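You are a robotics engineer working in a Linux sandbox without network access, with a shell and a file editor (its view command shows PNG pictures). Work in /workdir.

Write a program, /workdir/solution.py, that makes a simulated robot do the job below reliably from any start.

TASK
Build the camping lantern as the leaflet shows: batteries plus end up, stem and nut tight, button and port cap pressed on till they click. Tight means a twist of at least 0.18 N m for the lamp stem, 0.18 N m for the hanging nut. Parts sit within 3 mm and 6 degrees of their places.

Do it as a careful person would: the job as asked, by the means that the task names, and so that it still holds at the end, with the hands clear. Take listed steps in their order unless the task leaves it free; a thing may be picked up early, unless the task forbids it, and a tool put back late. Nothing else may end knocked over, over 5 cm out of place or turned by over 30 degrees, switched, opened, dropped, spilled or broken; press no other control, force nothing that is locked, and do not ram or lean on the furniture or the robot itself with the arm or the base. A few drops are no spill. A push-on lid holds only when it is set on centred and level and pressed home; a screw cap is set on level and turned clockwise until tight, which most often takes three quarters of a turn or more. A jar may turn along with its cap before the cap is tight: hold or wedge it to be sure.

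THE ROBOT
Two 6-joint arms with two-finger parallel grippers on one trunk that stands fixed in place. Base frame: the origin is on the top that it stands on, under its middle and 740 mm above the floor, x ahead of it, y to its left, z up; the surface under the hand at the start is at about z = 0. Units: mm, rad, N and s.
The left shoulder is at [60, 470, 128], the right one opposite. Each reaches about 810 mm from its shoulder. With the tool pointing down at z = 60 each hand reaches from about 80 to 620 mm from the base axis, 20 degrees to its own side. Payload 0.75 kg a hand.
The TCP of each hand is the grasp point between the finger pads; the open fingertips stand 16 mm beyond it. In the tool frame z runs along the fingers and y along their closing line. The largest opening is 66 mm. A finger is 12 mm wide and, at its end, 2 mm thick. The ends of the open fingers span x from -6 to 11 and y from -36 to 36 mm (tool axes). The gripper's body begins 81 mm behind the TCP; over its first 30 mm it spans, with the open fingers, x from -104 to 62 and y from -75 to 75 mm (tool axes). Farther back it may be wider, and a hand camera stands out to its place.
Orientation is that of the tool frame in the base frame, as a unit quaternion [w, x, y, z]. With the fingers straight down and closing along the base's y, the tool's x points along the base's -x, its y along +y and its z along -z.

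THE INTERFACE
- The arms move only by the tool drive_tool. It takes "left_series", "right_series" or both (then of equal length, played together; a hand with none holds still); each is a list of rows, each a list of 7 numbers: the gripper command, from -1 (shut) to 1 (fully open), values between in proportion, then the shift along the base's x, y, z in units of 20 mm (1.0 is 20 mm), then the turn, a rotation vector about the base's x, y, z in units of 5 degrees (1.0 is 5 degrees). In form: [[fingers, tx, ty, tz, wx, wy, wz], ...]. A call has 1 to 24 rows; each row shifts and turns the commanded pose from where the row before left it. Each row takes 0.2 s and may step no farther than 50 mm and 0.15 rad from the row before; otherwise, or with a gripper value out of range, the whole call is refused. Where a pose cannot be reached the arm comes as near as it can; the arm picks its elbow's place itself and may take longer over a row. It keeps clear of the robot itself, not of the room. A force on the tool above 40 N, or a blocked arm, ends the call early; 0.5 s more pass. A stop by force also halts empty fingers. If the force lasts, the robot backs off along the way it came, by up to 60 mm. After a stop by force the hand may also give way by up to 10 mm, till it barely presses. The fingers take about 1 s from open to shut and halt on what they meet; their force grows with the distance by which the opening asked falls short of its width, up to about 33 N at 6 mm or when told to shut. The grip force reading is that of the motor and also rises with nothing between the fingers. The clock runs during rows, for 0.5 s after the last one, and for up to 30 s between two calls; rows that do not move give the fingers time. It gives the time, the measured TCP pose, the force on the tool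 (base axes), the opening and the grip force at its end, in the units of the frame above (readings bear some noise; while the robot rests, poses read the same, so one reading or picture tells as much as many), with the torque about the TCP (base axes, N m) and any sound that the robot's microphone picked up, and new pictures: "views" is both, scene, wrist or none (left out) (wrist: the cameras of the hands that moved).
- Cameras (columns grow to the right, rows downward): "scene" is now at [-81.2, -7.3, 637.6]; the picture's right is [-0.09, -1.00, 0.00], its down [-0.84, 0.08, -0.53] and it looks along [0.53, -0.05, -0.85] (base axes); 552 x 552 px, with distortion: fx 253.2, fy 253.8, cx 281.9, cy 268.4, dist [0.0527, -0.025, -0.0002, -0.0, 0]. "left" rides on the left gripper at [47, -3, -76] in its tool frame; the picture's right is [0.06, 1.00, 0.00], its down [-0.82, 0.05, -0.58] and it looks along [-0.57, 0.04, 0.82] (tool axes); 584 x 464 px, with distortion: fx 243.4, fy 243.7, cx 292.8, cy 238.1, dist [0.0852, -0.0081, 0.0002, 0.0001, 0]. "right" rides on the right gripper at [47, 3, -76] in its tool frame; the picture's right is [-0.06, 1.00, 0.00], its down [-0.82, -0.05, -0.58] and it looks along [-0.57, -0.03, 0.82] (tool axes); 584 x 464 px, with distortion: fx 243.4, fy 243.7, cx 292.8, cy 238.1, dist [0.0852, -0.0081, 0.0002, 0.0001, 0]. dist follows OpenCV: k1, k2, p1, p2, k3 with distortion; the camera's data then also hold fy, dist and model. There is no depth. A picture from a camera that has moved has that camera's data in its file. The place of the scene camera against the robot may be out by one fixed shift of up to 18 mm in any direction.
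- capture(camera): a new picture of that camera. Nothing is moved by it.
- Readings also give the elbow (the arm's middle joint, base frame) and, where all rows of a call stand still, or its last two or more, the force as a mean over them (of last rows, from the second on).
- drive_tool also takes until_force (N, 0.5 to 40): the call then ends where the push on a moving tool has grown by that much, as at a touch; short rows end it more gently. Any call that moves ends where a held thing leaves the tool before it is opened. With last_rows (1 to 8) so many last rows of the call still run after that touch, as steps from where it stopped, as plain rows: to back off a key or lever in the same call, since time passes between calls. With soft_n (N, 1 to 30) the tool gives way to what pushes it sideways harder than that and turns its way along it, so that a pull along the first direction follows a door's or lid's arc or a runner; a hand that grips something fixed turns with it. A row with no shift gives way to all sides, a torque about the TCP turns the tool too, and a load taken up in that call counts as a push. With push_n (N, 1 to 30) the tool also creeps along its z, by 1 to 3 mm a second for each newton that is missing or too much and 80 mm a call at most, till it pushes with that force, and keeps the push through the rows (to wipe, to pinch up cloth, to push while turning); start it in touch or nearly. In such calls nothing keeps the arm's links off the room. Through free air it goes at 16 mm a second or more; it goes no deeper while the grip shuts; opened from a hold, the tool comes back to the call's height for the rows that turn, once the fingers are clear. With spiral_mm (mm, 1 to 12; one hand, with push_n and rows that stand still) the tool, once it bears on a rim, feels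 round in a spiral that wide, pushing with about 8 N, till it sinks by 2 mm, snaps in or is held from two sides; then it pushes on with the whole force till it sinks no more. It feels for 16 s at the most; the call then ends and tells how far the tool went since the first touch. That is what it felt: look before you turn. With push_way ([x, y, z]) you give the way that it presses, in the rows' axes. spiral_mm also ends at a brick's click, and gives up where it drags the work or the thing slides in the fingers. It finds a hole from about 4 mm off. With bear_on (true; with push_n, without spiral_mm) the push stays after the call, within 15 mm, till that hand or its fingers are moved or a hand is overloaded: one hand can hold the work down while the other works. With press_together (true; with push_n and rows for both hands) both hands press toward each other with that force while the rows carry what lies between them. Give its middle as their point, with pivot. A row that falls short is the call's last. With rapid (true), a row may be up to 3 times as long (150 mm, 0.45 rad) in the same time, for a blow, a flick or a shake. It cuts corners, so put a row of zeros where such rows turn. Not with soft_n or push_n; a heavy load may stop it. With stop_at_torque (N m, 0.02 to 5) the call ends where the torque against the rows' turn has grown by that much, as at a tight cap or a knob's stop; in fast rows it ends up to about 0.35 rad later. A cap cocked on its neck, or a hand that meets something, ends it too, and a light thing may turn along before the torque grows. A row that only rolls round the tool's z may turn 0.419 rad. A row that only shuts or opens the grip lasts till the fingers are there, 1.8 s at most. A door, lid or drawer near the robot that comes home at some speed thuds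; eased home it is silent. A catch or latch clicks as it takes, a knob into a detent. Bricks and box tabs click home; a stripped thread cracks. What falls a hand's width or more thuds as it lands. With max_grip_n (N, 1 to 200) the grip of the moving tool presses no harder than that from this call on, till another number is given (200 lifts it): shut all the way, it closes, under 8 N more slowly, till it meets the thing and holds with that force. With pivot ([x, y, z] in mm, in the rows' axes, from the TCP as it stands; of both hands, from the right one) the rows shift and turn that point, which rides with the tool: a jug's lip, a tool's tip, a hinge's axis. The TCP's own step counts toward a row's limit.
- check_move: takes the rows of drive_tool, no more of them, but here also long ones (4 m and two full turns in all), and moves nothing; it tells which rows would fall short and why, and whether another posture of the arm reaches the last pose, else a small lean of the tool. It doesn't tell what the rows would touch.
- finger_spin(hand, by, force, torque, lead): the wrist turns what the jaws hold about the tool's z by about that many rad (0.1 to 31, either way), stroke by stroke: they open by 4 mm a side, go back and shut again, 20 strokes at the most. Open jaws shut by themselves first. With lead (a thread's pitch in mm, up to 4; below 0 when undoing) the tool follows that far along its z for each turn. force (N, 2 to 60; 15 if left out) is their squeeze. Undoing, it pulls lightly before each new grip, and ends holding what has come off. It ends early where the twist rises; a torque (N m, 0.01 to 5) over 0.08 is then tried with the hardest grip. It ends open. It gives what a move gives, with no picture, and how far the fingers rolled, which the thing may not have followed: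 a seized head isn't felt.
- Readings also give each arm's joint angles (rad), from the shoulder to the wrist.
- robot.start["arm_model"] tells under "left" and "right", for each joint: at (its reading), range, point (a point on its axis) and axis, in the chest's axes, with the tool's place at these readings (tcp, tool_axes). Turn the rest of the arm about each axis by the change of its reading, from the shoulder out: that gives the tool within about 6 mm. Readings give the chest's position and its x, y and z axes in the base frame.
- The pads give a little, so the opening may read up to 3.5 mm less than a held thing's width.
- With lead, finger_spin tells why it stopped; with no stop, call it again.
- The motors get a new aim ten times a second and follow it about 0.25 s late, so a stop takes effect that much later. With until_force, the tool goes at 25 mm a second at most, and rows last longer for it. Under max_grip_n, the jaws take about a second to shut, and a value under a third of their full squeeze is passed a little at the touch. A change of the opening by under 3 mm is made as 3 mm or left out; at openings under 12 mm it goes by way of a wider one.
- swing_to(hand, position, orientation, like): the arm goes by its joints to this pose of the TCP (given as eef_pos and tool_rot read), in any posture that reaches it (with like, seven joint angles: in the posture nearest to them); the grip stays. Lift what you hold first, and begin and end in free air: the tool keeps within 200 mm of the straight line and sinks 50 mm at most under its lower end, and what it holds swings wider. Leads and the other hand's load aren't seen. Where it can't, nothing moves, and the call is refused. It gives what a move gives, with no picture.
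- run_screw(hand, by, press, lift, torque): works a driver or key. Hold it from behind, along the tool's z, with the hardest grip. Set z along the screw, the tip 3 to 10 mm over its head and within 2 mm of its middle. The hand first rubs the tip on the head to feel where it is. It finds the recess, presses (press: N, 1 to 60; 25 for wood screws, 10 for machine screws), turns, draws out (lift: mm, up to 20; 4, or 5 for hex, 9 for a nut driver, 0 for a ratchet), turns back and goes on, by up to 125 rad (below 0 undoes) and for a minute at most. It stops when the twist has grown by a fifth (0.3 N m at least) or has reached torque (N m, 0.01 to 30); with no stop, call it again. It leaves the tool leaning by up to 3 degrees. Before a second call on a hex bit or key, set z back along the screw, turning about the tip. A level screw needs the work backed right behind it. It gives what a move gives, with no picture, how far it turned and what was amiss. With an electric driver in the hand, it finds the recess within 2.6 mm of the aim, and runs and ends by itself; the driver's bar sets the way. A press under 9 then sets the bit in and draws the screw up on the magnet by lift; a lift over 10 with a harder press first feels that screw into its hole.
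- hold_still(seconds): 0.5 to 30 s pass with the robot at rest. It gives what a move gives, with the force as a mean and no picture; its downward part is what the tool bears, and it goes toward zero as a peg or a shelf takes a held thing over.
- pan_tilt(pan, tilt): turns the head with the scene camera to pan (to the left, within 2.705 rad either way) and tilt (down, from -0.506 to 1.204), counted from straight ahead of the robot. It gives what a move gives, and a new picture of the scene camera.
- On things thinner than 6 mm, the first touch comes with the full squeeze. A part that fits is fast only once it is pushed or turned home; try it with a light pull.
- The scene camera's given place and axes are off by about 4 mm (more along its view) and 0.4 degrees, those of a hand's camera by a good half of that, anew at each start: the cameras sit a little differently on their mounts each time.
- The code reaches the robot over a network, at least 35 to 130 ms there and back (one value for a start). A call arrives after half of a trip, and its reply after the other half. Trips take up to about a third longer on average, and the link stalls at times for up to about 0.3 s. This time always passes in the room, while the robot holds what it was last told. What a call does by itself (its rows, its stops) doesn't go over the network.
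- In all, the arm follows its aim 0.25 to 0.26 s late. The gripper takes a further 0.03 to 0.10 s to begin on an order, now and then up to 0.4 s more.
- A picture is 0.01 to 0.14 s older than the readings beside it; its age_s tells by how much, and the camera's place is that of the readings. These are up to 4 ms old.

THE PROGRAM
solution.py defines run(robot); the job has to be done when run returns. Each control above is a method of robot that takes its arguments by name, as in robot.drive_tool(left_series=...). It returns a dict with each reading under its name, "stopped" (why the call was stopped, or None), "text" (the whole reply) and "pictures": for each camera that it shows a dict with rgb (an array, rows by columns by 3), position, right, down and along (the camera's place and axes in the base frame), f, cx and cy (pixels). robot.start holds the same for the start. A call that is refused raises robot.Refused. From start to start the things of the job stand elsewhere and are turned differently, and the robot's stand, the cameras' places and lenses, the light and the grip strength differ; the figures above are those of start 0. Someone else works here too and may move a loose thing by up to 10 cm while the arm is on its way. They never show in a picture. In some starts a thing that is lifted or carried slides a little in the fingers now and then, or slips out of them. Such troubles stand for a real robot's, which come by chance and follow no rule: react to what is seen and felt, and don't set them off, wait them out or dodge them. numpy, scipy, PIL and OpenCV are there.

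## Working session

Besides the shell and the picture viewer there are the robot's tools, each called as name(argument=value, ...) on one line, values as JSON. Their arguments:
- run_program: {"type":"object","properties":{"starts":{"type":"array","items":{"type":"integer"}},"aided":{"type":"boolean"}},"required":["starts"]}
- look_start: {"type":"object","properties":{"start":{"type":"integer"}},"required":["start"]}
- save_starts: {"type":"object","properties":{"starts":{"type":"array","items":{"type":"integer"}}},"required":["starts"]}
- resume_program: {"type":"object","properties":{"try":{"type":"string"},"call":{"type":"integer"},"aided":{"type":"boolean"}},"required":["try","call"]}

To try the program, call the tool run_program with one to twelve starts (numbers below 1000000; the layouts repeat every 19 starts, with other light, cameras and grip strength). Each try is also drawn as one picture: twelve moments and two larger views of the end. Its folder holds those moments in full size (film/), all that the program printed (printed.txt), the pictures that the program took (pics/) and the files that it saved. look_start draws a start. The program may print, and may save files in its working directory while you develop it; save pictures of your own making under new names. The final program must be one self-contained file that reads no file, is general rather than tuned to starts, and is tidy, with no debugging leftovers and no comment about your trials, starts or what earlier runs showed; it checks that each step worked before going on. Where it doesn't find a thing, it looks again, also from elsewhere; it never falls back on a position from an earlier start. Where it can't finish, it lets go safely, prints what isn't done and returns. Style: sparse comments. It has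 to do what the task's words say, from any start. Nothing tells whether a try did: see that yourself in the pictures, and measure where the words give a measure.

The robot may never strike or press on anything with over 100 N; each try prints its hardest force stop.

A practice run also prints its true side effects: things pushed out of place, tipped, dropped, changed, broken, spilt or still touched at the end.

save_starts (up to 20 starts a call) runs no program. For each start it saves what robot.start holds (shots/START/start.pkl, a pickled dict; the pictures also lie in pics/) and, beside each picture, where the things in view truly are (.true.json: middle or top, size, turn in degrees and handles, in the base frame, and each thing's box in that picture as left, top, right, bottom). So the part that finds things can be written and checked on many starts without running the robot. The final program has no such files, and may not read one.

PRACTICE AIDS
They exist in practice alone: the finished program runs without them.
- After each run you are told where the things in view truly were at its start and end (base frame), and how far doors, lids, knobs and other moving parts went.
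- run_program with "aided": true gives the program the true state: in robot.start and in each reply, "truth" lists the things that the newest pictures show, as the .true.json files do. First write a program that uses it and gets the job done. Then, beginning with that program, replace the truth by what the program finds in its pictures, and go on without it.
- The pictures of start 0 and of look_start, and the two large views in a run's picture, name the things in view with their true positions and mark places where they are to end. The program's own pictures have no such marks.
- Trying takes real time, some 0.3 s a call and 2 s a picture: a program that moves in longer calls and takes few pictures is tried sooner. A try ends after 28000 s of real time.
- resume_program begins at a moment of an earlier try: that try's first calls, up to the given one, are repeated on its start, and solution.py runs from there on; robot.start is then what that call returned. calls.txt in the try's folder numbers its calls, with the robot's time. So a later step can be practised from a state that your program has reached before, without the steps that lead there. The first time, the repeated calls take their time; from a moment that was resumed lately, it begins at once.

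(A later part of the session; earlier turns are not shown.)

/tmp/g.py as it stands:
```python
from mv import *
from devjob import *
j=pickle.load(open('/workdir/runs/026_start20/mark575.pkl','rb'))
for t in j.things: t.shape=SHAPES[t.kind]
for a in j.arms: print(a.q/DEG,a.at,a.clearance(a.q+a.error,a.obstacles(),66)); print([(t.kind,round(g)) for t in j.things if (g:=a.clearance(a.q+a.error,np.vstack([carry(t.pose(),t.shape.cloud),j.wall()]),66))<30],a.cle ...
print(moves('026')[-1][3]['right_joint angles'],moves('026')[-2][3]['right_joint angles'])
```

```bash
cd /workdir; cat src/g_skills.py
```

```text
# ---------------------------------------------------------------- handling

GRIPS = {  # height on the thing when it stands and when it lies, width there, squeeze
    'base': (80, 0, 8, 200), 'button': (14, 12, 25, 25), 'cap': (14, 11, 18, 10), 'battery': (43, 41, 26, 200),
    'cover': (38, 0, 50, 200), 'stem': (60, 55, 25, 200), 'seal': (12.5, 0, 4.5, 200), 'diffuser': (62, 58, 36, 15),
    'globe': (96, 96, 56, 20), 'rod': (145, 140, 6, 200), 'reflector': (19.5, 0, 29, 200), 'hood': (36, 0, 44, 200),
    'nut': (14, 16, 33, 200)}
ASIDE = {'stem': (1.8, 0, 0), 'nut': (1.8, 0, 0), 'seal': (3, 27.8, 0)}


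def grip_point(thing):
    return Z * GRIPS[thing.kind][int(thing.lies)]


def grip(kind, point, azimuth, pitch):
    """The tool pose that holds a thing with this point on its axis; the seal is held by its wall."""
    return tool_at(np.maximum(point, (-np.inf, -np.inf, 10)) + heading(azimuth) @ ASIDE.get(kind, (0, 0, 0)), azimuth, pitch)


class Handler(Lookout):
    """Taking things up and setting them down."""

    def effort(self, arm, T, rise, width, cloud):
        """How awkward it is to come down to a tool pose from rise above it."""
        path = [arm.joints(shifted(T, Z * h)) for h in np.linspace(0, rise, int(rise / 25) + 2)]
        gap = all(q is not None for q in path) and min(arm.clearance(q, cloud, min(width, 66)) for q in path)
        return 20 / min(gap, 25) + 0.3 / min(path[0][4], 0.8) + 0.6 / path[0][2] + abs(path[0][5]) / 2.6 if gap > 2 else np.inf

    def azimuths(self, arm, point):
        return arm.outward(point) + np.arange(-135, 136, 15) * DEG

    def taking(self, arm, thing, azimuth, pitch, cloud, T=None):
        """The effort to grip the thing where it is, or where T would put it."""
        point = carry(thing.pose() if T is None else T, grip_point(thing))
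        return self.effort(arm, grip(thing.kind, point, azimuth, pitch), self.overhead(thing) + 50,
                           GRIPS[thing.kind][2] + 16, cloud)

    def overhead(self, thing):
        """How far above their grip the fingers are clear of the thing."""
        top = GRIPS[thing.kind][2] / 2 if thing.lies else thing.shape.height - grip_point(thing)[2]
        return top + 10

    def make_way(self, arm, point):
        if norm((self.other(arm).at - point)[:2]) < 250:
            self.park(self.other(arm))

    def pick(self, arm, thing, azimuth, pitch):
        width, force = GRIPS[thing.kind][2:]
        clear, point, yaw = self.overhead(thing), grip_point(thing), thing.yaw

        def above(rise):
            T = grip(thing.kind, carry(thing.pose(), point), azimuth + (thing.yaw - yaw) * thing.lies, pitch)
            return shifted(T, Z * rise)
        self.make_way(arm, thing.at)
        arm.jaws = 1.0
        arm.travel(above(clear + 50))
        self.follow(arm, thing)
        arm.line(above(clear + 14))
        self.follow(arm, thing)
        arm.jaws = min((width + 16) / 33 - 1, 1)
        arm.settle(above(clear + 3), within=2)
        arm.line(above(4), rest=3)
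        self.look(arm, thing)
        arm.settle(above(0), within=0.7)
        arm.set_jaws(0, force)
        if not max(width - 6, 1) < arm.width < width + 3:
            arm.set_jaws(width + 16)
            raise Trouble(f'the {thing.kind} is not in the grip')
        thing.pass_to(arm, np.array([0.3, 2, 0.3, 0.01, 0.01, 0.01]), PAD)
        thing.pin(point, arm, Y, -ASIDE.get(thing.kind, (0, 0))[1], 0.3)
        arm.load, arm.held_width = thing, arm.width
        arm.shift(Z * 60)
        self.look(arm, thing)

    def holding(self, arm, foot, azimuth, pitch):
        """The tool pose that stands the held thing upright with its foot at the given point."""
        held, R = arm.load.relative(), heading(azimuth, pitch)
        for _ in range(2):
            R = rot(np.cross(R @ held[:3, 2], Z)) @ R
        return frame(foot - R @ held[:3, 3], R)

    def release(self, arm):
        thing, arm.load = arm.load, None
        thing.put(None, thing.pose(), np.zeros(6))
        arm.set_jaws(GRIPS[thing.kind][2] + (6 if thing.kind == 'seal' else 11))

    def room(self, thing, T, spare=()):
        """The gap on the table between the thing at T and everything else."""
        others = [carry(t.pose(), t.shape.cloud) for t in self.things
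                  if t.known and thing not in (t, t.parent) and t not in spare]
        cloud = np.vstack(others + FIXTURES)
        return cKDTree(carry(T, thing.shape.cloud)[:, :2]).query(cloud[cloud[:, 2] < 150, :2])[0].min()

    def set_down(self, arm, T):
        """Put the held thing on the table in the pose T."""
        thing = arm.load
        self.make_way(arm, T[:3, 3])
        arm.travel(shifted(T, Z * 45) @ inv(thing.relative()))
        self.look(arm, thing)
        arm.feed(shifted(T, Z * 8) @ inv(thing.relative()), PAD, 20)
        arm.feed(shifted(T, Z * -8) @ inv(thing.relative()), PAD, 3, give=4)
        self.release(arm)
        thing.put(None, T, 3 * JOSTLE * (1, 1, 1, 1, 1, thing.lies or thing is self.base), thing.middle)
        arm.shift(Z * (self.overhead(thing) + 30))
        self.follow(arm, thing)

    def move(self, thing, goals):
        """Carry the thing to the first of these poses that an arm can bring it to."""
        clouds = {arm: arm.obstacles([thing], alone=True) for arm in self.arms}
        for T in itertools.islice(goals, 12):
            turn, ways = rotvec(T[:3, :3] @ thing.pose()[:3, :3].T)[2], []
            for pitch, arm in itertools.product(np.arange(0, 51, 10) * DEG, self.arms):
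                for azimuth in (thing.yaw, thing.yaw + PI) if thing.lies else self.azimuths(arm, thing.at):
                    if (cost := self.taking(arm, thing, azimuth, pitch, clouds[arm])) < np.inf:
                        cost += self.taking(arm, thing, azimuth + turn, pitch, clouds[arm], T) + 2 * pitch
                        ways += [(cost, arm, azimuth, pitch)] * int(cost < np.inf)
            if ways:
                _, arm, azimuth, pitch = min(ways, key=lambda way: way[0])
                self.pick(arm, thing, azimuth, pitch)
                return self.set_down(arm, T)
        raise Trouble(f'no way to move the {thing.kind}')

    def places(self, thing, turns=(0,)):
        """Poses of the thing all over the middle of the table, the nearest first."""
        spots = sorted(grid(np.arange(130, 450, 20), np.arange(-300, 301, 20), [thing.at[2]]), key=lambda p: norm(p - thing.at))
        return (frame(p, rot(Z * turn * DEG) @ thing.pose()[:3, :3]) for p in spots for turn in turns)

    def post(self, arm, point, work):
        """Put the idle hand where it sees the point from the side, clear of the other hand's poses of work."""
        worker, best, chosen = self.other(arm), np.inf, None
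        cloud = np.vstack([arm.obstacles()] + [worker.cloud(inverse(worker.shoulder, T, False)) for T in work]
                          + [carry(T @ worker.load.relative(), worker.load.shape.cloud) for T in work if worker.load])
        for distance, pitch, turn in itertools.product((170, 200, 240), range(70, 0, -10), range(-60, 61, 20)):
            R = heading(arm.outward(point) + turn * DEG, pitch * DEG)
            T = frame(point - R @ (arm.camera.relative()[:3, 3] + distance * unit(Z - 0.3 * X)), R)
            q = arm.joints(T)
            cost = abs(turn) / 6 + abs(pitch - 45) + distance / 2 + 25 * abs(R[:, 1] @ work[0][:3, 1])
            if cost < best and q is not None and q[4] > 0.35 and T[2, 3] > 50 and arm.clearance(q, cloud, 66) > 25:
                best, chosen = cost, T
        if chosen is None:
            return self.park(arm)
        arm.jaws = 1.0
        arm.travel(chosen)

    def calibrate(self, arm):
        """Look at the base from several sides, which shows the errors of the arm's joints."""
        self.survey()
        for turn, height in ((0, 200), (-70, 150), (70, 150)):
            azimuth = arm.outward(self.base.at) + turn * DEG
            for pitch in np.arange(0, 60, 10) * DEG:
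                T = tool_at(self.base.at + Z * height - 40 * level(azimuth), azimuth, pitch)
                if self.effort(arm, T, 0, 66, arm.obstacles()) < 3:
                    arm.travel(T)
                    self.follow(arm, self.base)
                    break
```

```bash
cd /workdir; cat src/h_build.py
```

```text
# ---------------------------------------------------------------- building

SEATS = {  # heights of a part's foot: clear of what it goes on, where fits begin, as far as it is lowered, and home
    'button': (48, [48], 44, 41.5), 'cap': (48, [48], 44, 41.5), 'battery': (40, [40], 11, 12), 'cover': (100, [80], 41, 42),
    'stem': (100, [100], 94, 88), 'seal': (225, [], 85, 86), 'diffuser': (225, [168], 87.5, 88),
    'globe': (225, [88], 82, 78), 'rod': (72, [40], 22, 20), 'reflector': (225, [225, 178], 171, 171.5),
    'hood': (225, [214, 180], 168, 170), 'nut': (225, [225], 221, 211)}
PITCHES = {'seal': [50]}
TIGHT = 0.33


class Builder(Handler):
    """The steps of the leaflet."""

    def spot(self, thing, z):
        return carry(self.base.pose(), (*thing.place, z))

    def foot(self, thing):
        return carry(inv(self.base.pose()), thing.at)

    def plan(self, thing):
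        """The arm for a part, and the azimuth and pitch of its hand for taking it and for fitting it."""
        top, _, low, _ = SEATS[thing.kind]
        seat, best, chosen = self.spot(thing, low) + grip_point(thing), np.inf, None
        for arm in self.arms:
            cloud = arm.obstacles([thing] + self.every('stem') * (thing.kind == 'seal'), alone=True)
            if thing.lies:
                ways = [([thing.yaw], p, p + 90) for p in (-38, -30, -20, -10, 0)] + [([thing.yaw + PI], 50, -40)]
            else:
                ways = [(self.azimuths(arm, thing.at), p, p) for p in PITCHES.get(thing.kind, range(0, 41, 10))]
            for azimuths, before, after in ways:
                cost = (abs(before) + abs(after)) * DEG
                first, take = min((self.taking(arm, thing, a, before * DEG, cloud), a) for a in azimuths)
                if cost + first + 1 < best:
                    second, give = min((self.effort(arm, grip(thing.kind, seat, a, after * DEG), top - low + 20,
                                                    GRIPS[thing.kind][2] + 12, cloud), a) for a in self.azimuths(arm, seat))
                    if cost + first + second < best:
                        best, chosen = cost + first + second, (arm, (take, before * DEG), (give, after * DEG))
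        return chosen

    def handy(self, point, margin=0):
        """Whether a lantern there is near enough for one hand to screw its nut on and for the other to help."""
        near, far = sorted(norm((point - arm.shoulder)[:2]) for arm in self.arms)
        return near < 498 - margin and far < 630 - 2 * margin and point[0] > 150

    def draw_near(self):
        """Bring the base within good reach, clearing small parts from its new place if need be."""
        small = [t for t in self.things if t.kind in SEATS and not t.parent]
        for _ in range(5):
            if self.handy(self.base.at):
                return
            goals = [T for T in self.places(self.base, (0, -20, 20)) if self.handy(T[:3, 3], 14)]
            free = [T for T in goals if self.room(self.base, T) > 14]
            if free:
                self.move(self.base, free)
                continue
            T = min((T for T in goals if self.room(self.base, T, small) > 14), key=lambda T: len(self.hindering(T, small)))
            thing = self.hindering(T, small)[0]
            self.move(thing, (P for P in self.places(thing) if apart(P, T)[0] > 160 and self.room(thing, P) > 35))
        raise Trouble('the base cannot be brought within reach')

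    def hindering(self, T, things):
        tree = cKDTree(carry(T, self.base.shape.cloud)[:, :2])
        return [t for t in things if tree.query(carry(t.pose(), t.shape.cloud)[:, :2])[0].min() < 16]

    def compare(self, arm, jostled=0.7):
        """Look at the lantern with both hands' cameras. Returns the things that are seen."""
        self.world.state.loosen(self.base.index, jostled * JOSTLE)
        seen = {t for a in (arm, self.other(arm)) for t, there in self.look(a, self.base)[1].items() if there}
        if not any(self.base in (t, t.parent) for t in seen):
            self.base.found = False
            raise Trouble('the base is not where it was')
        return seen

    def insert(self, arm, azimuth, pitch):
        thing = arm.load
        top, fits, low, _ = SEATS[thing.kind]
        force = 27 if thing.kind == 'globe' else 7  # the globe drives the seal home

        def at(z):
            return self.holding(arm, self.spot(thing, z), azimuth, pitch)

        def lower(z, step, give=7):
            return arm.feed(at(z), thing.relative()[:3, 3], step, give)
        first = max(fits + [low + 3])
        self.post(self.other(arm), self.spot(thing, 0.8 * first), [at(z) for z in np.linspace(low, top + 30, 6)])
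        arm.travel(at(top + 20))
        self.compare(arm)
        for fit in fits or [first]:
            lower(fit + 11, 12)
            for _ in range(4):
                self.compare(arm)
                if lower(max(fit - 4, low), 2, force) or thing.at[2] < fit - 2.5 or not fits:
                    break
                arm.push(force + 1, spiral_mm=3)
                if thing.at[2] < fit - 2.5:
                    break
                arm.line(at(thing.at[2] + 10))
            else:
                raise Trouble(f'the {thing.kind} does not go on')
        if fits and not lower(low, 8, force) and thing.at[2] > low + 3:
            arm.push(force + 3, spiral_mm=3)
        if thing.kind == 'globe':
            arm.push(force)

    def put_on(self, thing):
        if not any(arm.load is thing for arm in self.arms):
            self.way = self.plan(thing)
            if not self.way:
                self.move(thing, (T for T in self.places(thing, range(60, 360, 60) if thing.lies else (0,))
                                  if all(norm(T[:3, 3] - arm.shoulder) < 580 for arm in self.arms) and self.room(thing, T) > 40))
                raise Trouble(f'the {thing.kind} was hard to get at')
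            self.pick(self.way[0], thing, *self.way[1])
        arm, _, give = self.way
        self.insert(arm, *give)
        z = thing.at[2]
        self.release(arm)
        thing.put(self.base, upright(*thing.place, z), np.array([0.7, 0.7, 2, 0.02, 0.02, 0]))
        thing.fitted = True
        if thing.kind == 'globe':
            self.one('seal').put(self.base, upright(0, 0, z - 8), np.array([0.3, 0.3, 2, 0.01, 0.01, 0]))
        arm.shift(Z * 30)
        seen = self.compare(arm, 2)
        print(thing.kind, round(z, 1), thing in seen, (self.foot(thing) - (*thing.place, 0)).round(1), round(lean(thing.pose()) / DEG, 1))
        arm.shift(Z * 15 - 45 * level(give[0]) * (thing.kind == 'seal'))

    def approach(self, thing, z, rise, width, pitches):
        """Bring the better placed hand to rise above a height on a fitted part. Returns its arm, azimuth and pitch."""
        point, ways = self.spot(thing, z), []
        for arm in self.arms:
            cloud = arm.obstacles([thing], alone=True)
            ways += [(self.effort(arm, tool_at(point, a, p * DEG), rise, width, cloud) + 3 * p * DEG
                      + apart(arm.pose(), tool_at(point, a, p * DEG))[1] / 3 + norm(point - arm.shoulder) / 200, arm, a, p * DEG)
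                     for a in self.azimuths(arm, point) for p in pitches]
        cost, arm, azimuth, pitch = min(ways, key=lambda way: way[0])
        if cost == np.inf:
            raise Trouble(f'no hand gets at the fitted {thing.kind}')
        self.post(self.other(arm), self.spot(thing, 0.8 * z), [tool_at(point + Z * h, azimuth, pitch) for h in (0, rise)])
        arm.set_jaws(width)
        arm.travel(tool_at(point + Z * rise, azimuth, pitch))
        self.compare(arm)
        return arm, azimuth, pitch

    def press(self, thing):
        """Press the button or the cap with shut fingertips till it clicks."""
        arm, azimuth, pitch = self.approach(thing, 66, 30, 0, (0, 10, 20))
        arm.settle(shifted(tool_at(self.spot(thing, 76), azimuth, pitch), -8 * pitch * level(azimuth)), within=1)
        heard = arm.push(28)
        print('pressed', heard, carry(arm.pose(), TIP)[2])
        arm.shift(Z * 40)

    def brace(self, arm, work):
        """Hold the base down with the idle hand's fingertips, clear of the other hand's poses of work."""
        worker, best, chosen = self.other(arm), -np.inf, None
        fixed = arm.obstacles([self.base], alone=True)
        moving = np.vstack([worker.cloud(inverse(worker.shoulder, T, False)) for T in work])
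        for side, pitch, turn, roll in itertools.product(range(4), (30, 40, 50, 60), range(-60, 61, 20), (0, -1, 1)):
            point = carry(self.base.pose(), (58 + 3 * (side == 3)) * level(side * PI / 2) + Z * DECK)
            R = heading(arm.outward(point) + turn * DEG, pitch * DEG) @ rot(Z * roll * PI / 2)
            T = frame(point - R @ (5, 0, 16), R)
            q = arm.joints(T)
            if q is not None and q[4] > 0.35 and arm.joints(shifted(T, Z * 15 - 30 * R[:, 2])) is not None:
                merit = min(arm.clearance(q, fixed, 0), 6) * 5 - abs(turn) / 20 - pitch / 20 + 30
                if merit > best and (merit := merit - max(30 - arm.clearance(q, moving, 0), 0)) > best:
                    best, chosen = merit, T
        arm.jaws = -1.0
        arm.travel(shifted(chosen, Z * 15 - 30 * chosen[:3, 2]))
        arm.line(shifted(chosen, Z * 8))
        arm.settle(shifted(chosen, Z * 5), within=1)
        arm.drive([], rest=8, push_n=12, push_way=[0, 0, -1], bear_on=True)

    def twist(self, arm, angle, rows, **options):
        """Roll the wrist clockwise by an angle a row. Returns the torque against it and whether it was stopped."""
        axis = arm.reading[:3, 2]
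        series = [[arm.jaws, 0, 0, 0, *(axis * angle / (5 * DEG)).tolist()]] * rows + [[arm.jaws] + [0] * 6] * 3
        reply = self.call('drive_tool', **{arm.name + '_series': series}, **options)
        return -axis @ reply[arm.name + '_torque'], bool(reply['stopped'])

    def stroke(self, arm):
        """Turn as far as the wrist allows, and gently once it gets stiff. True when the thread is tight."""
        while arm.q[5] < 2.6:
            torque, stopped = self.twist(arm, 0.1, min(int((2.7 - arm.q[5]) / 0.1), 20), stop_at_torque=0.1, push_n=3)
            for _ in range(20 * (stopped or torque > 0.15)):
                if arm.q[5] < 2.95 and self.twist(arm, 0.015, 1)[0] > TIGHT:
                    return True
        return False

    def screw(self, thing):
        height, _, width, _ = GRIPS[thing.kind]
        arm = self.approach(thing, thing.at[2] + height, 30, width + 14, (0,))[0]
        helper = self.other(arm)
        arm.line(grip(thing.kind, self.spot(thing, thing.at[2] + height + 3), bearing(-arm.pose()[:3, 0]), 0))
        self.brace(helper, [arm.pose() @ upright(0, 0, 10, a) for a in np.arange(0, 2 * PI, 0.4)])
        for _ in range(10):
            thing.put(self.base, upright(0, 0, thing.at[2]), np.array([0.2, 0.2, 1.5, 0.003, 0.003, 0]))
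            arm.drive(arm.sweep(arm.q, np.r_[arm.q[:5], -2.7]))
            self.world.state.loosen(self.base.index, 2 * JOSTLE)
            self.look(arm, self.base)
            arm.settle(grip(thing.kind, carry(thing.pose(), Z * height), bearing(-arm.pose()[:3, 0]), 0))
            arm.set_jaws(0)
            if arm.width < width - 6:
                raise RuntimeError('gone')
            tight = self.stroke(arm)
            arm.set_jaws(arm.width + 14)
            if tight:
                break
        helper.shift(Z * 30 - 30 * helper.pose()[:3, 2])
        thing.put(self.base, upright(0, 0, SEATS[thing.kind][3] + 1), np.array([0.2, 0.2, 3, 0.003, 0.003, 0]))
        arm.shift(Z * 30)
        self.compare(arm, 3)

    def install(self, thing):
        self.survey()
        if not thing.known:
            raise Trouble(f'the {thing.kind} is nowhere to be seen')
        self.draw_near()
        if not thing.fitted:
            self.put_on(thing)
        finish = {'button': self.press, 'cap': self.press, 'stem': self.screw, 'nut': self.screw}
        if thing.kind in finish:
            finish[thing.kind](thing)
            print(thing.kind, (self.foot(thing) - (*thing.place, 0)).round(1))

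    def recover(self):
        """Open a hand that has lost its load, and mark the load as missing."""
        for arm in self.arms:
            if arm.load and not arm.held_width:
                arm.load.found = False
                self.release(arm)
                arm.shift(Z * 40)

    def insist(self, step, *arguments):
        for attempt in range(4, -1, -1):
            try:
                self.recover()
                return step(*arguments)
            except Trouble:
                if not attempt:
                    raise

    def steps(self):
        places = {'battery': WELLS, 'rod': ROD_HOLES, **{kind: [place] for kind, place in PINS.items()}}
        for kind in SEATS:
            for thing, place in zip(self.every(kind), places.get(kind, [(0, 0)])):
                thing.place = np.array(place, float)
                yield thing
```

```bash
cd /workdir; cat src/c_vision.py src/d_world.py
```

```text
# ---------------------------------------------------------------- pictures

def ramp(value, zero, one):
    return np.clip((value - zero) / (one - zero), 0, 1)


class View:
    """A picture with the camera that took it. Colours are judged against the wood of the table."""

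    def __init__(self, picture, camera):
        self.camera, self.signed = camera, False
        self.f = np.array([picture['f'], picture.get('fy', picture['f'])])
        self.centre = np.array([picture['cx'], picture['cy']])
        self.dist = np.array(picture.get('dist', np.zeros(5)), float)
        self.rgb = cv2.GaussianBlur(picture['rgb'].astype(np.float32), (0, 0), 0.6)
        self.usable = np.zeros(self.rgb.shape[:2], np.uint8)
        self.usable[3:-3, 3:-3] = 1
        light = np.log(self.rgb + 8)
        warmth, tint = light[..., 0] - light[..., 2], light[..., 0] - light[..., 1]
        wood = (abs(warmth - 0.55) < 0.2) & (abs(tint - 0.22) < 0.1) & (self.rgb[..., 0] > 80)
        if wood.mean() > 0.04:
            camera.wood = np.median(self.rgb[wood], 0)
        r, g, b = cv2.split(self.rgb * (WOOD / camera.wood).astype(np.float32))
        self.feature = cv2.merge([(r + g + b) / 3, 1.3 * (r - g), 1.3 * ((r + g) / 2 - b)])
        self.slope = [cv2.Sobel(self.feature, -1, 1 - i, i) / 8 for i in (0, 1)]
        blue, green = np.log((b + 8) / (r + 8)), np.log((g + 8) / (r + 8))
        bright = np.maximum(np.maximum(r, g), b)
        lit = ramp(bright, 25, 45)
        plain = lit * ramp(green, 0.2, 0.1) * ramp(blue, 0.35, 0.2)
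        self.colour = {
            'green': lit * ramp(green, 0.1, 0.3) * ramp(green - blue, 0.1, 0.3),
            'blue': lit * ramp(blue, 0.2, 0.5) * ramp(blue - green, 0.05, 0.2),
            'red': lit * ramp(green, -0.4, -0.6),
            'yellow': ramp(bright, 50, 80) * ramp(green - blue, 0.7, 1.0),
            'brown': lit * ramp(blue, -0.72, -0.88) * ramp(green, -0.75, -0.6),
            'wood': lit * ramp(abs(blue + 0.58), 0.25, 0.15) * ramp(abs(green + 0.22), 0.15, 0.08),
            'black': ramp(bright, 100, 60) * ramp(green, 0.3, 0.15),
            'grey': plain * ramp(blue, -0.35, -0.2),
            'white': plain * ramp(blue, -0.48, -0.36) * ramp(bright, 70, 110)}
        wood = self.colour['wood'] * ramp(blue, -0.42, -0.52) + 1e-4
        usual = cv2.blur(wood * blue.clip(-0.75, -0.5), (121, 121)) / cv2.blur(wood, (121, 121))
        self.colour['pale'] = plain * ramp(blue - usual, 0.04, 0.12) * ramp(blue, -0.1, -0.25)
        self.haze = np.log((np.minimum(np.minimum(r, g), b) + 20) / (bright + 20))

    def glassy(self):
        """The same view, in which edges are those of the haze that glass lays over what is behind it."""
        view = copy.copy(self)
        view.feature, view.signed = cv2.merge([300 * self.haze] * 3), True
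        view.slope = [cv2.Sobel(view.feature, -1, 1 - i, i) / 8 for i in (0, 1)]
        return view

    def pixels(self, local):
        p = local[..., :2] / np.maximum(local[..., 2:], 1)
        rr = np.minimum((p * p).sum(-1, keepdims=True), 3)
        k1, k2, p1, p2, k3 = self.dist
        p = p * (1 + rr * (k1 + rr * (k2 + rr * k3))) + 2 * p[..., :1] * p[..., 1:] * (p1, p2) \
            + (rr + 2 * p * p) * (p2, p1)
        return p * self.f + self.centre

    def project(self, points):
        return self.pixels(carry(inv(self.camera.pose()), points))

    def on_plane(self, uv, z):
        """Where the rays through these pixels reach height z; nan if they don't."""
        K = np.array([[self.f[0], 0, self.centre[0]], [0, self.f[1], self.centre[1]], [0, 0, 1]])
        p = cv2.undistortPoints(np.array(uv, float).reshape(-1, 1, 2), K, self.dist)[:, 0]
        T = self.camera.pose()
        d = np.c_[p, np.ones(len(p))] @ T[:3, :3].T
        s = (z - T[2, 3]) / d[:, 2:]
        return T[:3, 3] + d * np.where(s > 0, s, np.nan)

    def sample(self, image, uv):
        uv = np.atleast_2d(uv).astype(np.float32)
        uv = uv if uv.ndim == 3 else uv[None]
        return cv2.remap(image, uv[..., 0], uv[..., 1], cv2.INTER_LINEAR, borderMode=cv2.BORDER_CONSTANT)

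    def shows(self, points):
        local = carry(inv(self.camera.pose()), points)
        u, v = self.pixels(local).round().astype(int).clip(0, np.array(self.usable.shape[::-1]) - 1).T
        return (local[:, 2] > 15) & (norm(local[:, :2], axis=1) < 1.6 * local[:, 2]) & (self.usable[v, u] > 0)

    def cover(self, points, grow, mask=None):
        """Rule out the part of the picture within the hull of these points."""
        local = carry(inv(self.camera.pose()), points)
        local = local[local[:, 2] > 5]
        if len(local) > 2:
            hull = cv2.convexHull(self.pixels(local).clip(-3000, 3000).round().astype(np.int32))
            mask = self.usable if mask is None else mask
            cv2.fillConvexPoly(mask, hull, 0)
            cv2.polylines(mask, [hull], True, 0, 2 * grow + 1)

    def trace(self, points, tangents):
        """Pixels and pixel normals of a curve."""
        uv = self.project(points)
        d = unit(self.project(points + 0.1 * tangents) - uv)
        return uv, np.c_[d[:, 1], -d[:, 0]]

    def motion(self, points, normals):
        """How far each point's pixel moves along its normal for a twist of the points."""
        T = self.camera.pose()
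        local = carry(inv(T), points)
        uv = self.pixels(local)
        d = np.array([((self.pixels(local + 0.01 * a) - uv) * normals).sum(1) for a in T[:3, :3]]).T / 0.01
        return np.c_[d, np.cross(points, d)]

    def contrast(self, step):
        return step[..., 0] if self.signed else norm(step, axis=2)

    def edges(self, uv, normals, reach, from_dark=False):
        """The best edge within reach along each normal, and a weight for it."""
        offsets = np.arange(-reach - 1.5, reach + 1.6, 0.5)
        line = uv[:, None] + normals[:, None] * offsets[:, None]
        along = normals[:, None, ::-1] * (1.2, -1.2)
        f = sum(self.sample(self.feature, line + k * along) for k in (-1, 0, 1)) / 3
        step = (f[:, 4:] - f[:, :-4]) / 2
        g = step[..., 0] * (f[:, :-4, 0] < 80) if from_dark else self.contrast(step)
        mid, offsets = g[:, 1:-1].clip(0), offsets[3:-3]
        merit = (mid >= g[:, :-2]) * (mid > g[:, 2:]) * mid / (mid + 15) * np.exp(-0.8 * (offsets / reach) ** 2)
        i, j = np.arange(len(uv)), merit.argmax(1)
        a, b, c = g[i, j], g[i, j + 1], g[i, j + 2]
        found = offsets[j] + 0.25 * np.clip((a - c) / np.minimum(a - 2 * b + c, -1e-6), -1, 1)
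        return uv + normals * found[:, None], (merit.max(1) > 0) * b * b / (b * b + 36)

    def match(self, uv, normals, skin, reach, stride):
        """The shift of an outline and its coloured points that suits the picture best, and its score."""
        best = np.zeros(2)
        uv, normals = uv[::1 + len(uv) // 120], normals[::1 + len(uv) // 120, None]
        for reach, stride in ((reach, stride), (stride, 0.5)):
            steps = np.arange(-(reach // stride), reach // stride + 1) * stride
            shifts = best + grid(steps, steps, [0])[:, :2]
            gu, gv = (self.sample(s, uv[:, None] + shifts) for s in self.slope)
            across = self.contrast(gu * normals[..., :1] + gv * normals[..., 1:])
            along = abs(self.contrast(gu * normals[..., 1:] - gv * normals[..., :1]))
            sharp = np.maximum(across - along, 0)
            score = (sharp / (sharp + 5)).mean(0)
            if skin:
                colours = np.vstack([self.sample(self.colour[name], p[:, None] + shifts) for name, p in skin.items()])
                score += (colours.mean(0) - score) * min(len(colours) / 30, 0.5)
            best = shifts[score.argmax()]
        return best, score.max()


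WOOD = np.array([165.0, 131, 88])


# ---------------------------------------------------------------- estimation

ON_TABLE = np.array([1, 1, 0, 0, 0, 0.0])


class Filter:
    """Mean and covariance of all the small corrections."""

    def __init__(self):
        self.x, self.P = np.zeros(0), np.zeros((0, 0))

    def add(self, sigma):
        index = len(self.x) + np.arange(len(sigma))
        self.x, self.P = np.pad(self.x, (0, len(sigma))), np.pad(self.P, (0, len(sigma)))
        self.reset(index, sigma)
        return index

    def reset(self, index, sigma):
        self.x[index] = self.P[index] = self.P[:, index] = 0
        self.loosen(index, sigma)

    def loosen(self, index, sigma):
        self.P[index, index] += np.square(sigma)

    def fade(self, index, sigma, keep):
        self.x[index] *= keep
        self.P[index] *= keep
        self.P[:, index] *= keep
        self.loosen(index, sigma * np.sqrt(1 - keep ** 2))

    def observe(self, H, miss, sigma):
        gain = self.P @ H / (H @ self.P @ H + sigma ** 2)
        self.x, self.P = self.x + gain * miss, self.P - np.outer(gain, H @ self.P)


class Node:
    """A frame that rides on a parent frame (or stands in the room), with an estimated correction."""

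    def __init__(self, state, parent=None, local=np.eye(4), sigma=np.zeros(6)):
        self.state, self.index = state, state.add(sigma)
        self.put(parent, local, sigma)

    def put(self, parent, local, sigma, pivot=None):
        """Start afresh; sigma is along and about the parent's axes through the pivot."""
        self.parent, self.local = parent, local
        self.pivot = frame(local[:3, 3] if pivot is None else pivot)
        self.state.reset(self.index, sigma)

    def pass_to(self, parent, sigma, pivot=None):
        """Ride on another parent from now on, keeping what is known of the pose."""
        above, G = (parent.pose(), self.gain() - parent.gain()) if parent else (np.eye(4), self.gain())
        self.parent, self.local = parent, inv(above) @ self.pose()
        self.pivot = frame(self.local[:3, 3] if pivot is None else pivot)
        J = np.eye(len(self.state.x))
        J[self.index] = inv(adjoint(above @ self.pivot)) @ G
        self.state.x[self.index], self.state.P = 0, J @ self.state.P @ J.T
        self.state.loosen(self.index, sigma)

    def pin(self, point, other, axis, value, sigma):
        """Learn how far along an axis of the other frame (or of the room) a point of this one lies."""
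        T, G = (other.pose(), self.gain() - other.gain()) if other else (np.eye(4), self.gain())
        p, a = carry(self.pose(), point), T[:3, :3] @ axis
        self.state.observe(np.r_[a, np.cross(p, a)] @ G, value - a @ (p - T[:3, 3]), sigma)

    def relative(self):
        return self.pivot @ nudge(self.state.x[self.index]) @ shifted(self.local, -self.pivot[:3, 3])

    def pose(self):
        return self.parent.pose() @ self.relative() if self.parent else self.relative()

    def gain(self):
        """The twist of this frame for a change of each state."""
        G = self.parent.gain() if self.parent else np.zeros((6, len(self.state.x)))
        pivot = shifted(self.pivot, self.state.x[self.index[:3]])
        G[:, self.index] += adjoint(self.parent.pose() @ pivot if self.parent else pivot)
        return G

    @property
    def at(self):
        return self.pose()[:3, 3]


class Camera(Node):
    wood = WOOD


class Thing(Node):
    def __init__(self, state, kind):
        super().__init__(state)
        self.kind, self.shape, self.found, self.fitted = kind, SHAPES[kind], False, False

    @property
    def known(self):
        return self.found and getattr(self.parent, 'known', True)

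    @property
    def lies(self):
        return lean(self.pose()) > 50 * DEG

    @property
    def yaw(self):
        return bearing(self.pose()[:3, 2 if self.lies else 0])

    @property
    def middle(self):
        return carry(self.pose(), self.shape.middle)


def camera_frame(picture):
    u, _, vt = np.linalg.svd(np.array([picture['right'], picture['down'], picture['along']], float).T)
    return frame(picture['position'], u @ vt)


class World:
    """The things on the table, and how pictures tell where they are."""

    def __init__(self):
        self.state = Filter()
        self.things = []

    def add(self, kind):
        self.things.append(Thing(self.state, kind))
        return self.things[-1]

    def visible(self, view, thing, T, local):
        """Which of the thing's own points the view shows when the thing is at T."""
        points, eye = carry(T, local), view.camera.at
        keep = view.shows(points) & (bool(thing.shape.belly) | ~thing.shape.hides(local, carry(inv(T), eye), -0.3))
        middle = carry(T, thing.shape.middle)
        for other in self.things:
            if other.known and other is not thing and (other.fitted or not other.shape.belly) and keep.any():
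                d = other.middle - eye
                aside = norm(d - unit(middle - eye) * np.clip(d @ unit(middle - eye), 0, norm(middle - eye)))
                if aside < other.shape.span + thing.shape.span:
                    back = inv(other.pose())
                    keep &= ~other.shape.hides(carry(back, points), carry(back, eye), -0.3)
        return keep

    def outline(self, view, thing, T):
        eye = carry(inv(T), view.camera.at)
        spacing = np.clip(thing.shape.span / 8, 1, 4 * norm(eye - thing.shape.middle) / view.f[0])
        points, tangents = thing.shape.outline(eye, spacing)
        keep = self.visible(view, thing, T, points)
        return points[keep], tangents[keep]

    def skin(self, view, thing, T):
        seen = {name: p[self.visible(view, thing, T, p)] for name, p in thing.shape.skin.items()}
        return {name: view.project(carry(T, p)) for name, p in seen.items() if len(p)}

    def align(self, view, uv, normals, covariance, skin, reach):
        """The outline, shifted and scaled within what is in doubt so that it suits the picture best."""
        centre = uv.mean(0)
        swell = ((uv - centre) * normals).sum(1)
        doubt = min(2 * np.sqrt(swell @ covariance @ swell) / (swell @ swell), 0.08)
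        n = min(int(doubt * abs(swell).mean() / 1.2), 3)
        tries = [centre + (uv - centre) * (1 + doubt * i / max(n, 1)) for i in range(-n, n + 1)]
        found = [view.match(p, normals, skin, reach, 1 + (reach > 12) + (reach > 45)) for p in tries]
        best = np.argmax([score for _, score in found])
        return tries[best] + found[best][0]

    def fit(self, view, thing, within=90):
        """Refine the estimate by the thing's outline. True if it is seen, False if not, None if out of sight."""
        state, start = self.state, self.state.x.copy()
        view = view.glassy() if thing.shape.belly else view
        G = thing.gain() - view.camera.gain()
        S = G @ state.P @ G.T
        for turn, reach in enumerate((5, 4, 3, 2.5, 2)):
            T = thing.pose()
            if turn in (0, 2):
                local, tangents = self.outline(view, thing, T)
                if len(local) < 14:
                    state.x = start
                    return None
            uv, normals = view.trace(carry(T, local), tangents @ T[:3, :3].T)
            if turn == 0:
                J = view.motion(carry(T, local), normals)
                doubt = 3 * np.sqrt(((J @ S) * J).sum(1).max())
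                if doubt > 4:
                    uv = self.align(view, uv, normals, J @ S @ J.T, self.skin(view, thing, T), min(doubt, within))
                reach = np.clip(doubt, 2.5, reach)
            target, weight = view.edges(uv, normals, reach)
            for _ in range(2):
                points = carry(thing.pose(), local)
                miss = ((target - view.project(points)) * normals).sum(1)
                spread = ((target - uv) * normals).sum(1) if turn == 0 else miss
                J = view.motion(points, normals)
                Jw = J.T * weight / (1 + (spread / (0.3 * reach)) ** 2) / 1.2 ** 2
                blend = inv(np.eye(6) + Jw @ J @ S)
                pull = blend @ Jw @ (miss + J @ G @ (state.x - start))
                state.x = start + state.P @ G.T @ pull
        thing.support = np.mean(weight * (abs(miss) < 1.2))
        skin = self.skin(view, thing, thing.pose())
        colours = np.concatenate([view.sample(view.colour[name], p)[0] for name, p in skin.items()] + [[1]])
        thing.colour, thing.surprise = colours.mean(), pull @ S @ pull
        if thing.support < (0.25 if thing.shape.belly else 0.45) or thing.colour < 0.4 or thing.surprise > 40:
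            state.x = start
            return False
        PG = state.P @ G.T
        state.P = state.P - PG @ blend @ Jw @ J @ PG.T
        state.P = (state.P + state.P.T) / 2
        return True

    def prospects(self, view, thing, rest):
        """Places on the table where the thing's colour shows and no other thing accounts for it."""
        colour, patch = next(iter(thing.shape.skin.items()))
        free = view.usable.copy()
        for other in self.things:
            if other.known and other is not thing and not other.shape.belly:
                view.cover(carry(other.pose(), other.shape.cloud), 1, free)
        spots = TABLE + Z * carry(rest, patch)[:, 2].mean()
        uv, shown = view.project(spots), view.shows(spots.reshape(-1, 3)).reshape(spots.shape[:2])
        amount, wood = (view.sample(view.colour[name] * free, uv) * shown for name in (colour, 'wood'))
        if thing.kind == 'leaflet':
            amount = cv2.blur(amount * np.roll(wood, 4, 0), (106, 15))
            for side in (-70, 70):
                amount *= np.roll(cv2.blur(wood, (20, 10)), (-6, side), (0, 1))
        else:
            size = np.clip(thing.shape.span * 0.75, 6, 45) / 4
            amount = cv2.GaussianBlur(amount, (0, 0), size) - cv2.GaussianBlur(amount, (0, 0), 2.5 * size)
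            table = cv2.convexHull(cv2.findNonZero((cv2.blur(wood, (9, 9)) > 0.5 * wood.max() - 0.01).astype(np.uint8)))
            amount *= cv2.fillConvexPoly(np.zeros_like(amount), table, 1)
        peak = (amount == cv2.dilate(amount, np.ones((7, 7)))) & (amount > 0.02)
        return spots[peak][np.argsort(-amount[peak])]

    def rate(self, view, thing, T):
        """How well the thing near T suits the picture, and the pose that suits best."""
        view = view.glassy() if thing.shape.belly else view
        local, tangents = self.outline(view, thing, T)
        skin = self.skin(view, thing, T)
        if len(local) < 14 or not skin or view.shows(carry(T, thing.shape.cloud)).mean() < 0.4:
            return 0, T
        middle = carry(T, [next(iter(thing.shape.skin.values())).mean(0)])
        reach = 2 + min((6 + 0.3 * thing.shape.span) * view.f[0] / norm(middle - view.camera.at), 30)
        shift, score = view.match(*view.trace(carry(T, local), tangents @ T[:3, :3].T), skin, reach, max(1, reach // 10))
        if thing.kind != 'leaflet':
            hull = cv2.convexHull(view.project(carry(T, thing.shape.cloud)).astype(np.float32))[:, 0] + shift
            around = hull + 4 * unit(hull - hull.mean(0))
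            score -= 0.5 * view.sample(view.colour[next(iter(thing.shape.skin))], around).mean()
        moved = view.on_plane(view.project(middle) + shift, middle[0, 2]) - middle
        return (score, shifted(T, moved[0])) if np.isfinite(moved).all() else (0, T)

    def search(self, view, thing, rests, near=None, within=np.inf):
        """Look for the thing on the table, resting in one of the given ways."""
        patch = next(iter(thing.shape.skin.values())).mean(0)
        spots = [p for p in self.prospects(view, thing, rests[0]) if near is None or norm((p - near)[:2]) < within]
        return self.choose(view, thing, [shifted(rest, (spot - carry(rest, patch)) * (1, 1, 0))
                                         for spot in spots[:5 if len(rests) > 1 else 12] for rest in rests],
                           0.2 * (len(rests) > 1))

    def choose(self, view, thing, poses, turn):
        """Put the thing at the best of these poses, if the picture bears it out."""
        before = thing.parent, thing.local, thing.pivot, self.state.x.copy(), self.state.P.copy()
        for thing.score, T in sorted([self.rate(view, thing, T) for T in poses], key=lambda r: -r[0])[:3]:
            if thing.score > 0.4:
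                thing.put(None, T, np.array([30, 30, 0, 0, 0, turn]), carry(T, thing.shape.middle))
                if self.fit(view, thing, within=3):
                    thing.found = True
                    return True
        thing.parent, thing.local, thing.pivot, self.state.x, self.state.P = before
        return False


TABLE = grid(np.arange(-140, 760, 4), np.arange(-680, 680, 4), [0]).reshape(-1, 340, 3)


def standing(kind):
    """The ways in which a thing of this kind can stand on the table."""
    if kind == 'leaflet':
        return [frame(R=rot(Z * yaw * DEG) @ rot(Y * 35 * DEG)) for yaw in range(-24, 25, 2)]
    return [upright(0, 0, 0, yaw * DEG)
            for yaw in range(0, 360, {'base': 15, 'rack': 8}.get(kind, 360))]


def lying(kind):
    r = SHAPES[kind].radius
    return [frame(Z * r, rot(Z * yaw * DEG) @ rot(Y * PI / 2)) for yaw in range(0, 360, 20)]
```

```bash
cd /workdir/dev; cat devjob.py sol_full.py ed.py lg.py mv.py see.py g.py; cat ../build.py
```

```text
from dbg import *
import time,os,lantern
def log(*a,loud=False,**k):
    with open('log.txt','a') as f: print(*a,file=f,**k)
    if loud: print(*a,**k)
class Tap:
    """logs calls; pictures go to png files"""
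    def __init__(s,robot,n=0): s.r=robot; s.start=robot.start; s.log=[('start',{},robot.start)]; s.Refused=robot.Refused; s.n=n; s.last=robot.start
    def __getattr__(s,n):
        if n.startswith('__'): raise AttributeError(n)
        def f(**k):
            s.n+=1; r=getattr(s.r,n)(**k)
            if n=='capture': s.pic=r['pictures'][k['camera']]
            else:
                s.last=r
                with open('moves.pkl','ab') as f: pickle.dump((s.n,n,k,{a:b for a,b in r.items() if a not in('pictures',)}),f)
                extra={a:b for a,b in r.items() if not a.startswith(('left','right','chest','head','pictures','text')) and a!='t' and b}
                extra.pop('stops so far',0)
                pass
                if extra: log(' ',s.n,n,' '.join(f'{a}: {str(b)[:70 if a=='stopped' else 200]}' for a,b in extra.items() if not a.startswith('stopped ')),loud=True)
            return r
        return f
def show(seen): return ' '.join(f"{'' if ok else '!'}{t.kind[:4]}:{t.support:.2f},{t.surprise:.0f}" for t,ok in seen.items() if ok is not None)
Top=getattr(lantern,'Builder',None) or Handler
class Dev(Top):
    verbose=0
    def __getstate__(s): return {k:v for k,v in s.__dict__.items() if k!='robot'}
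    def picture(s,arm=None):
        v=super().picture(arm); os.makedirs('st',exist_ok=True); p=dict(s.robot.pic); p['rgb']=cv2.imencode('.png',p['rgb'])[1]
        pickle.dump((s,arm and arm.name,p),open(f'st/{s.robot.n:04d}.pkl','wb')); return v
    def look(s,arm=None,*a,**k):
        v,seen=super().look(arm,*a,**k)
        log(' ',s.robot.n,'look',arm.name[0] if arm else 's',show(dict(list(seen.items())[:3])),' '.join('!'+t.kind[:4] for t,ok in list(seen.items())[3:] if ok is False),*[(s.foot(x.load).round(1),round(lean(x.load.pose())/DEG,1),seen.get(x.load),x.width) for x in s.arms if x.load])
        return v,seen
    def mark(s,tag=''):
        pickle.dump(s,open(f'mark{s.robot.n}.pkl','wb')); print('MARK',s.robot.n,tag)
    def say(s,arm,tag,goal=None):
        r=s.robot.last; o=''
        if tag=='dn': print('(%.1f %.1f %.1f F%.0f)'%(*(s.foot(arm.load)-(*goal,0)),r[arm.name+'_ft_force'][2]),end=''); return
        if arm.load:
            B=inv(s.base.pose())@arm.load.pose(); p=B[:3,3].copy()
            if goal is not None: p[:2]-=goal[:2]
            o='foot %s tilt %.1f'%(p.round(1),lean(B)/DEG)
        print(' ',s.robot.n,tag,o,'w %.1f'%arm.width,'F',r[arm.name+'_ft_force'],r['stopped'] or '',r.get('sound') or r.get('sounds') or '')
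def begin(robot): return Dev(Tap(robot))
def resume(robot,run,n):
    j=pickle.load(open(glob.glob(f'/workdir/runs/{run}*/mark{n}.pkl')[0],'rb')); j.robot=Tap(robot,n)
    for t in j.things: t.shape=SHAPES[t.kind]
    for a in j.arms:
        if 'left_eef_pos' in robot.start: a.read(robot.start)
    return j
def moment(run,n):
    """the job before a picture, and the view"""
    j,name,p=pickle.load(open(min(glob.glob(f'/workdir/runs/{run}*/st/*.pkl'),key=lambda f:abs(int(f[-8:-4])-n)),'rb')); p['rgb']=cv2.imdecode(p['rgb'],1)
    for t in j.things: t.shape=SHAPES[t.kind]
    class R:
        def capture(s,camera): return {'pictures':{camera:p}}
    for a in j.arms:
        if not hasattr(a,"sag"): a.sag=j.world.state.add(np.zeros(6)); a.lever=np.zeros(6)
    for t in j.things:
        if 'known' in t.__dict__: t.found=t.__dict__.pop('known'); t.fitted=False
    if not j.rack.found and not j.one('stem').parent:
        for thing, place in zip(j.every('stem') + j.every('rod'), [(0, 0)] + SOCKETS): thing.put(j.rack, upright(*place, RACK_BOARD[5]), np.zeros(6)); thing.found = True
    j.robot=R(); j.__class__=Top; arm=name and j.arms[name=='right']
    return j,arm
Shape.__reduce__=lambda s:(int,())
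_line=Arm.correct
def line(s,T,*a,**k):
    r=_line(s,T,*a,**k); j=s.job
    if s.load and s.load is not j.base and getattr(s.load,'place',None) is not None:
        f=j.foot(s.load)-(*s.load.place,0)
        if norm(f[:2])<30: log('(%.1f %.1f %.1f F%.0f)'%(*f,r[s.name+'_ft_force'][2]),end='')
    return r
Arm.correct=line
def wrapm(name,loud,after=None):
    if not hasattr(Top,name): return
    def f(s,*a,**k):
        d=' '.join(x.kind if isinstance(x,Thing) else x.name[0] if isinstance(x,Arm) else '%.0f'%(x/DEG) if isinstance(x,float) and name=='pick' else '' for x in a)
        log('\n%d %s %s'%(s.robot.n,name,d))
        try: r=getattr(Top,name)(s,*a,**k)
        except Trouble as e: log(s.robot.n,name,d,'TROUBLE',e,loud=not getattr(e,'told',0)); e.told=1; raise
        log(s.robot.n,name,' '.join(d.split()),after(s,r,*a,**k) if after else '',loud=loud); return r
    setattr(Dev,name,f)
wrapm('pick',0,lambda s,r,arm,t,*a,**k:'w%.1f'%arm.width)
wrapm('move',1,lambda s,r,t,*a:t.at.round())
wrapm('install',0,lambda s,r,t,*a,**k:'%s tilt %.1f'%((s.foot(t)-(*t.place,0)).round(1),lean(t.pose())/DEG))
def twist(s,arm,*a,**k):
    r=Top.twist(s,arm,*a,**k); log('[%.1f %.2f%s z%.1f]'%(arm.q[5]/DEG,r[0],'S'*r[1],arm.at[2]),end=''); return r
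Dev.twist=twist
for n in ('post','brace','park','release','approach','survey'): wrapm(n,0)
def guarded(main,robot):
    import traceback
    j=begin(robot)
    try: main(j)
    except Exception as e:
        print('FAILED',j.robot.n,repr(e),[(f.name,f.lineno) for f in traceback.extract_tb(e.__traceback__) if 'lantern' in f.filename][-4:])
    j.mark()
import sys; sys.path.insert(0,'/workdir/dev')
from devjob import *
def main(j):
    j.wake()
    for a in j.arms: j.insist(j.calibrate,a)
    for t in j.steps():
        if t.kind in ('button','cap','battery'): continue
        j.insist(j.install,t)
def run(robot): guarded(main,robot)
def sub(f,a,b):
    f='/workdir/src/'+f if '/' not in f else f
    s=open(f).read(); assert s.count(a)==1,(f,a,s.count(a)); open(f,'w').write(s.replace(a,b))
def cut(f,a,b,new):
    """replace from the start of a up to (not including) b"""
    f='/workdir/src/'+f if '/' not in f else f
    s=open(f).read(); assert s.count(a)==1,(f,a,s.count(a)); i=s.index(a); j=s.index(b,i+1) if b else len(s); open(f,'w').write(s[:i]+new+s[j:])
"""lg.py RUN a b [width]: log lines between call numbers"""
import sys,glob,re
f=glob.glob(f'/workdir/runs/{sys.argv[1]}*/log.txt')[0]; a,b=int(sys.argv[2]),int(sys.argv[3]); w=int(sys.argv[4]) if len(sys.argv)>4 else 400; n=0
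for l in open(f):
    m=re.search(r'(?:^|\s)(\d+) [a-z]',l)
    if m: n=int(m[1])
    l=re.sub(r'\s+',' ',l.replace('(array(','').replace(' ,',',')).strip()
    if a<=n<=b and l and not re.match(r'\d+ (post|park|release|approach|brace)[ a-z]*$',l): print(l if len(l)<w else l[:w//3]+' ... '+l[-2*w//3:])
"""mv.py RUN a b : the moves"""
from dbg import *
def moves(run):
    f=open(glob.glob(f'/workdir/runs/{run}*/moves.pkl')[0],'rb'); out=[]
    while 1:
        try: out.append(pickle.load(f))
        except EOFError: return out
if __name__=='__main__':
  for n,name,k,r in moves(sys.argv[1]):
    if int(sys.argv[2])<=n<=int(sys.argv[3]):
        for h in ('left','right'):
            if h+'_series' in k or k.get('hand')==h:
                rows=np.array(k.get(h+'_series',[[0]*7]))
                print(n,name[:6],h[0],'t%.0f'%r['t'],len(rows),'j%.2f'%rows[-1,0],(rows[:,1:4].sum(0)*20).round(1),{a:b for a,b in k.items() if 'series' not in a and a!='hand'} or '',r[h+'_eef_pos'],'w',r[h+'_width'],'g',r[h+'_finger_force'],'F',r[h+'_ft_force'],*(['T',r[h+'_torque']] if len(sys.argv)>4 else []),(r['stopped'] or '')[:60],r.get('heard') or '')
"""see.py RUN [kind] n n n : overlays after the look"""
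from devjob import *
cv2.imwrite('/workdir/v/z.png',np.zeros((8,8,3),np.uint8)); run=sys.argv[1]; a=sys.argv[2:]; kind=None; dots=True; ims=[]
for n in a:
    if n=='raw': dots=False; continue
    if n=='dots': dots=True; continue
    if n=='all': kind=None; continue
    if not n.isdigit(): kind=n; continue
    j,arm=moment(run,int(n)); v,seen=j.look(arm)
    if kind:
        k,*pad=kind.split(':'); t=min(j.every(k),key=lambda t:min(norm(t.middle-x.at) for x in j.arms) if t.known else 1e9)
        im=zoom(j.world,v,t,size=340,pad=float(pad[0]) if pad else 1.5,dots=dots)
    else: im=overlay(j.world,v,1 if len(a)>2 else 2,flip=bool(arm),mask=False,things=None if dots else [Thing(Filter(),'cap')])
    cv2.putText(im,n,(4,16),0,.55,(0,255,255),2); ims.append(im)
tile(ims,min(len(ims),4 if kind else 2))
from devjob import *
for s in range(10):
    j,_=moment(f'007_start{s}',0) if not os.path.exists(f'/workdir/runs/007_start{s}/log.pkl') else (None,None)
    from surv import setup
    j,v=setup(f'007_start{s}'); j.__class__=Top
    for t in j.things: t.known or j.find(v,t)
    out=[s,j.base.at[:2].round(),j.handy(j.base.at)]; t0=time.time()
    if not j.handy(j.base.at):
        goals = [T for T in j.places(j.base, (0, -20, 20)) if j.handy(T[:3, 3], 14)]
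        free = [T for T in goals if j.room(j.base, T) > 14]; out+=[len(goals),len(free)]
        if free: out+=[free[0][:2,3]]; j.base.put(None,free[0],np.zeros(6))
    for t in j.steps():
        p=j.plan(t); out.append(t.kind[:3]+':'+(p[0].name[0]+'%.0f'%(p[1][1]/DEG) if p else 'NONE'))
        t.put(j.base,upright(*t.place,SEATS[t.kind][3]),np.zeros(6))
    print(*out,round(time.time()-t0))
import glob
src=''.join(open(f).read() for f in sorted(glob.glob('/workdir/src/*.py'))).rstrip()+'\n'
open('/workdir/dev/lantern.py','w').write(src)
print(src.count('\n'),'lines')
```

```bash
cd /workdir/dev; python mv.py 034 603 613 T; python lg.py 034 607 611 1500
```

```text
603 drive_ l t1123 4 j0.36 [ 1.  -0.4  0.6]  [370.8, -13.1, 31.0] w 45.4 g 0.2 F [6.9, -11.4, -3.0] T [-0.09, 0.09, 0.01]  
604 drive_ l t1125 4 j0.36 [ 0.7  0.6 -1.3]  [372.5, -12.5, 29.4] w 45.4 g 0.0 F [15.6, -23.4, -1.1] T [0.18, 0.25, 0.05]  
605 drive_ l t1127 4 j-1.00 [0. 0. 0.] {'max_grip_n': 200} [372.0, -11.5, 28.3] w 28.8 g 33.2 F [1.0, -0.4, 0.4] T [-0.38, -0.07, 0.02]  
606 drive_ l t1129 7 j-1.00 [-0.8  1.3 49.9]  [372.1, -10.9, 85.1] w 28.8 g 33.1 F [-9.1, 14.2, -5.9] T [-0.27, -0.11, -0.01]  
608 drive_ r t1135 24 j1.00 [-10.8 308.5 -64.5]  [299.9, -187.0, 233.3] w 66.1 g 0.0 F [-0.8, -1.4, 3.4] T [-0.16, 0.18, -0.2]  
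609 drive_ r t1138 12 j1.00 [-182.   139.7   -8.1]  [119.9, -47.9, 222.1] w 66.1 g 0.0 F [0.9, -6.3, 0.1] T [-0.15, -0.01, -0.27]  
610 drive_ l t1140 13 j-1.00 [-165.5   19.7  188.9]  [337.6, 40.0, 252.7] w 28.8 g 33.0 F [2.5, -4.0, -7.4] T [-0.28, -0.08, -0.04]  
607 look l refl:0.91,5 leaf:0.96,0 base:0.79,5 [118.4, 114.9, 55.5]), 0.4, True, 28.8)
607 pick l reflector -57 0 w28.8
611 look l base:0.79,0 leaf:0.93,2 cove:0.48,1 !seal [ 56.7, 118.7, 226. ]), 0.5, True, 28.8)
```

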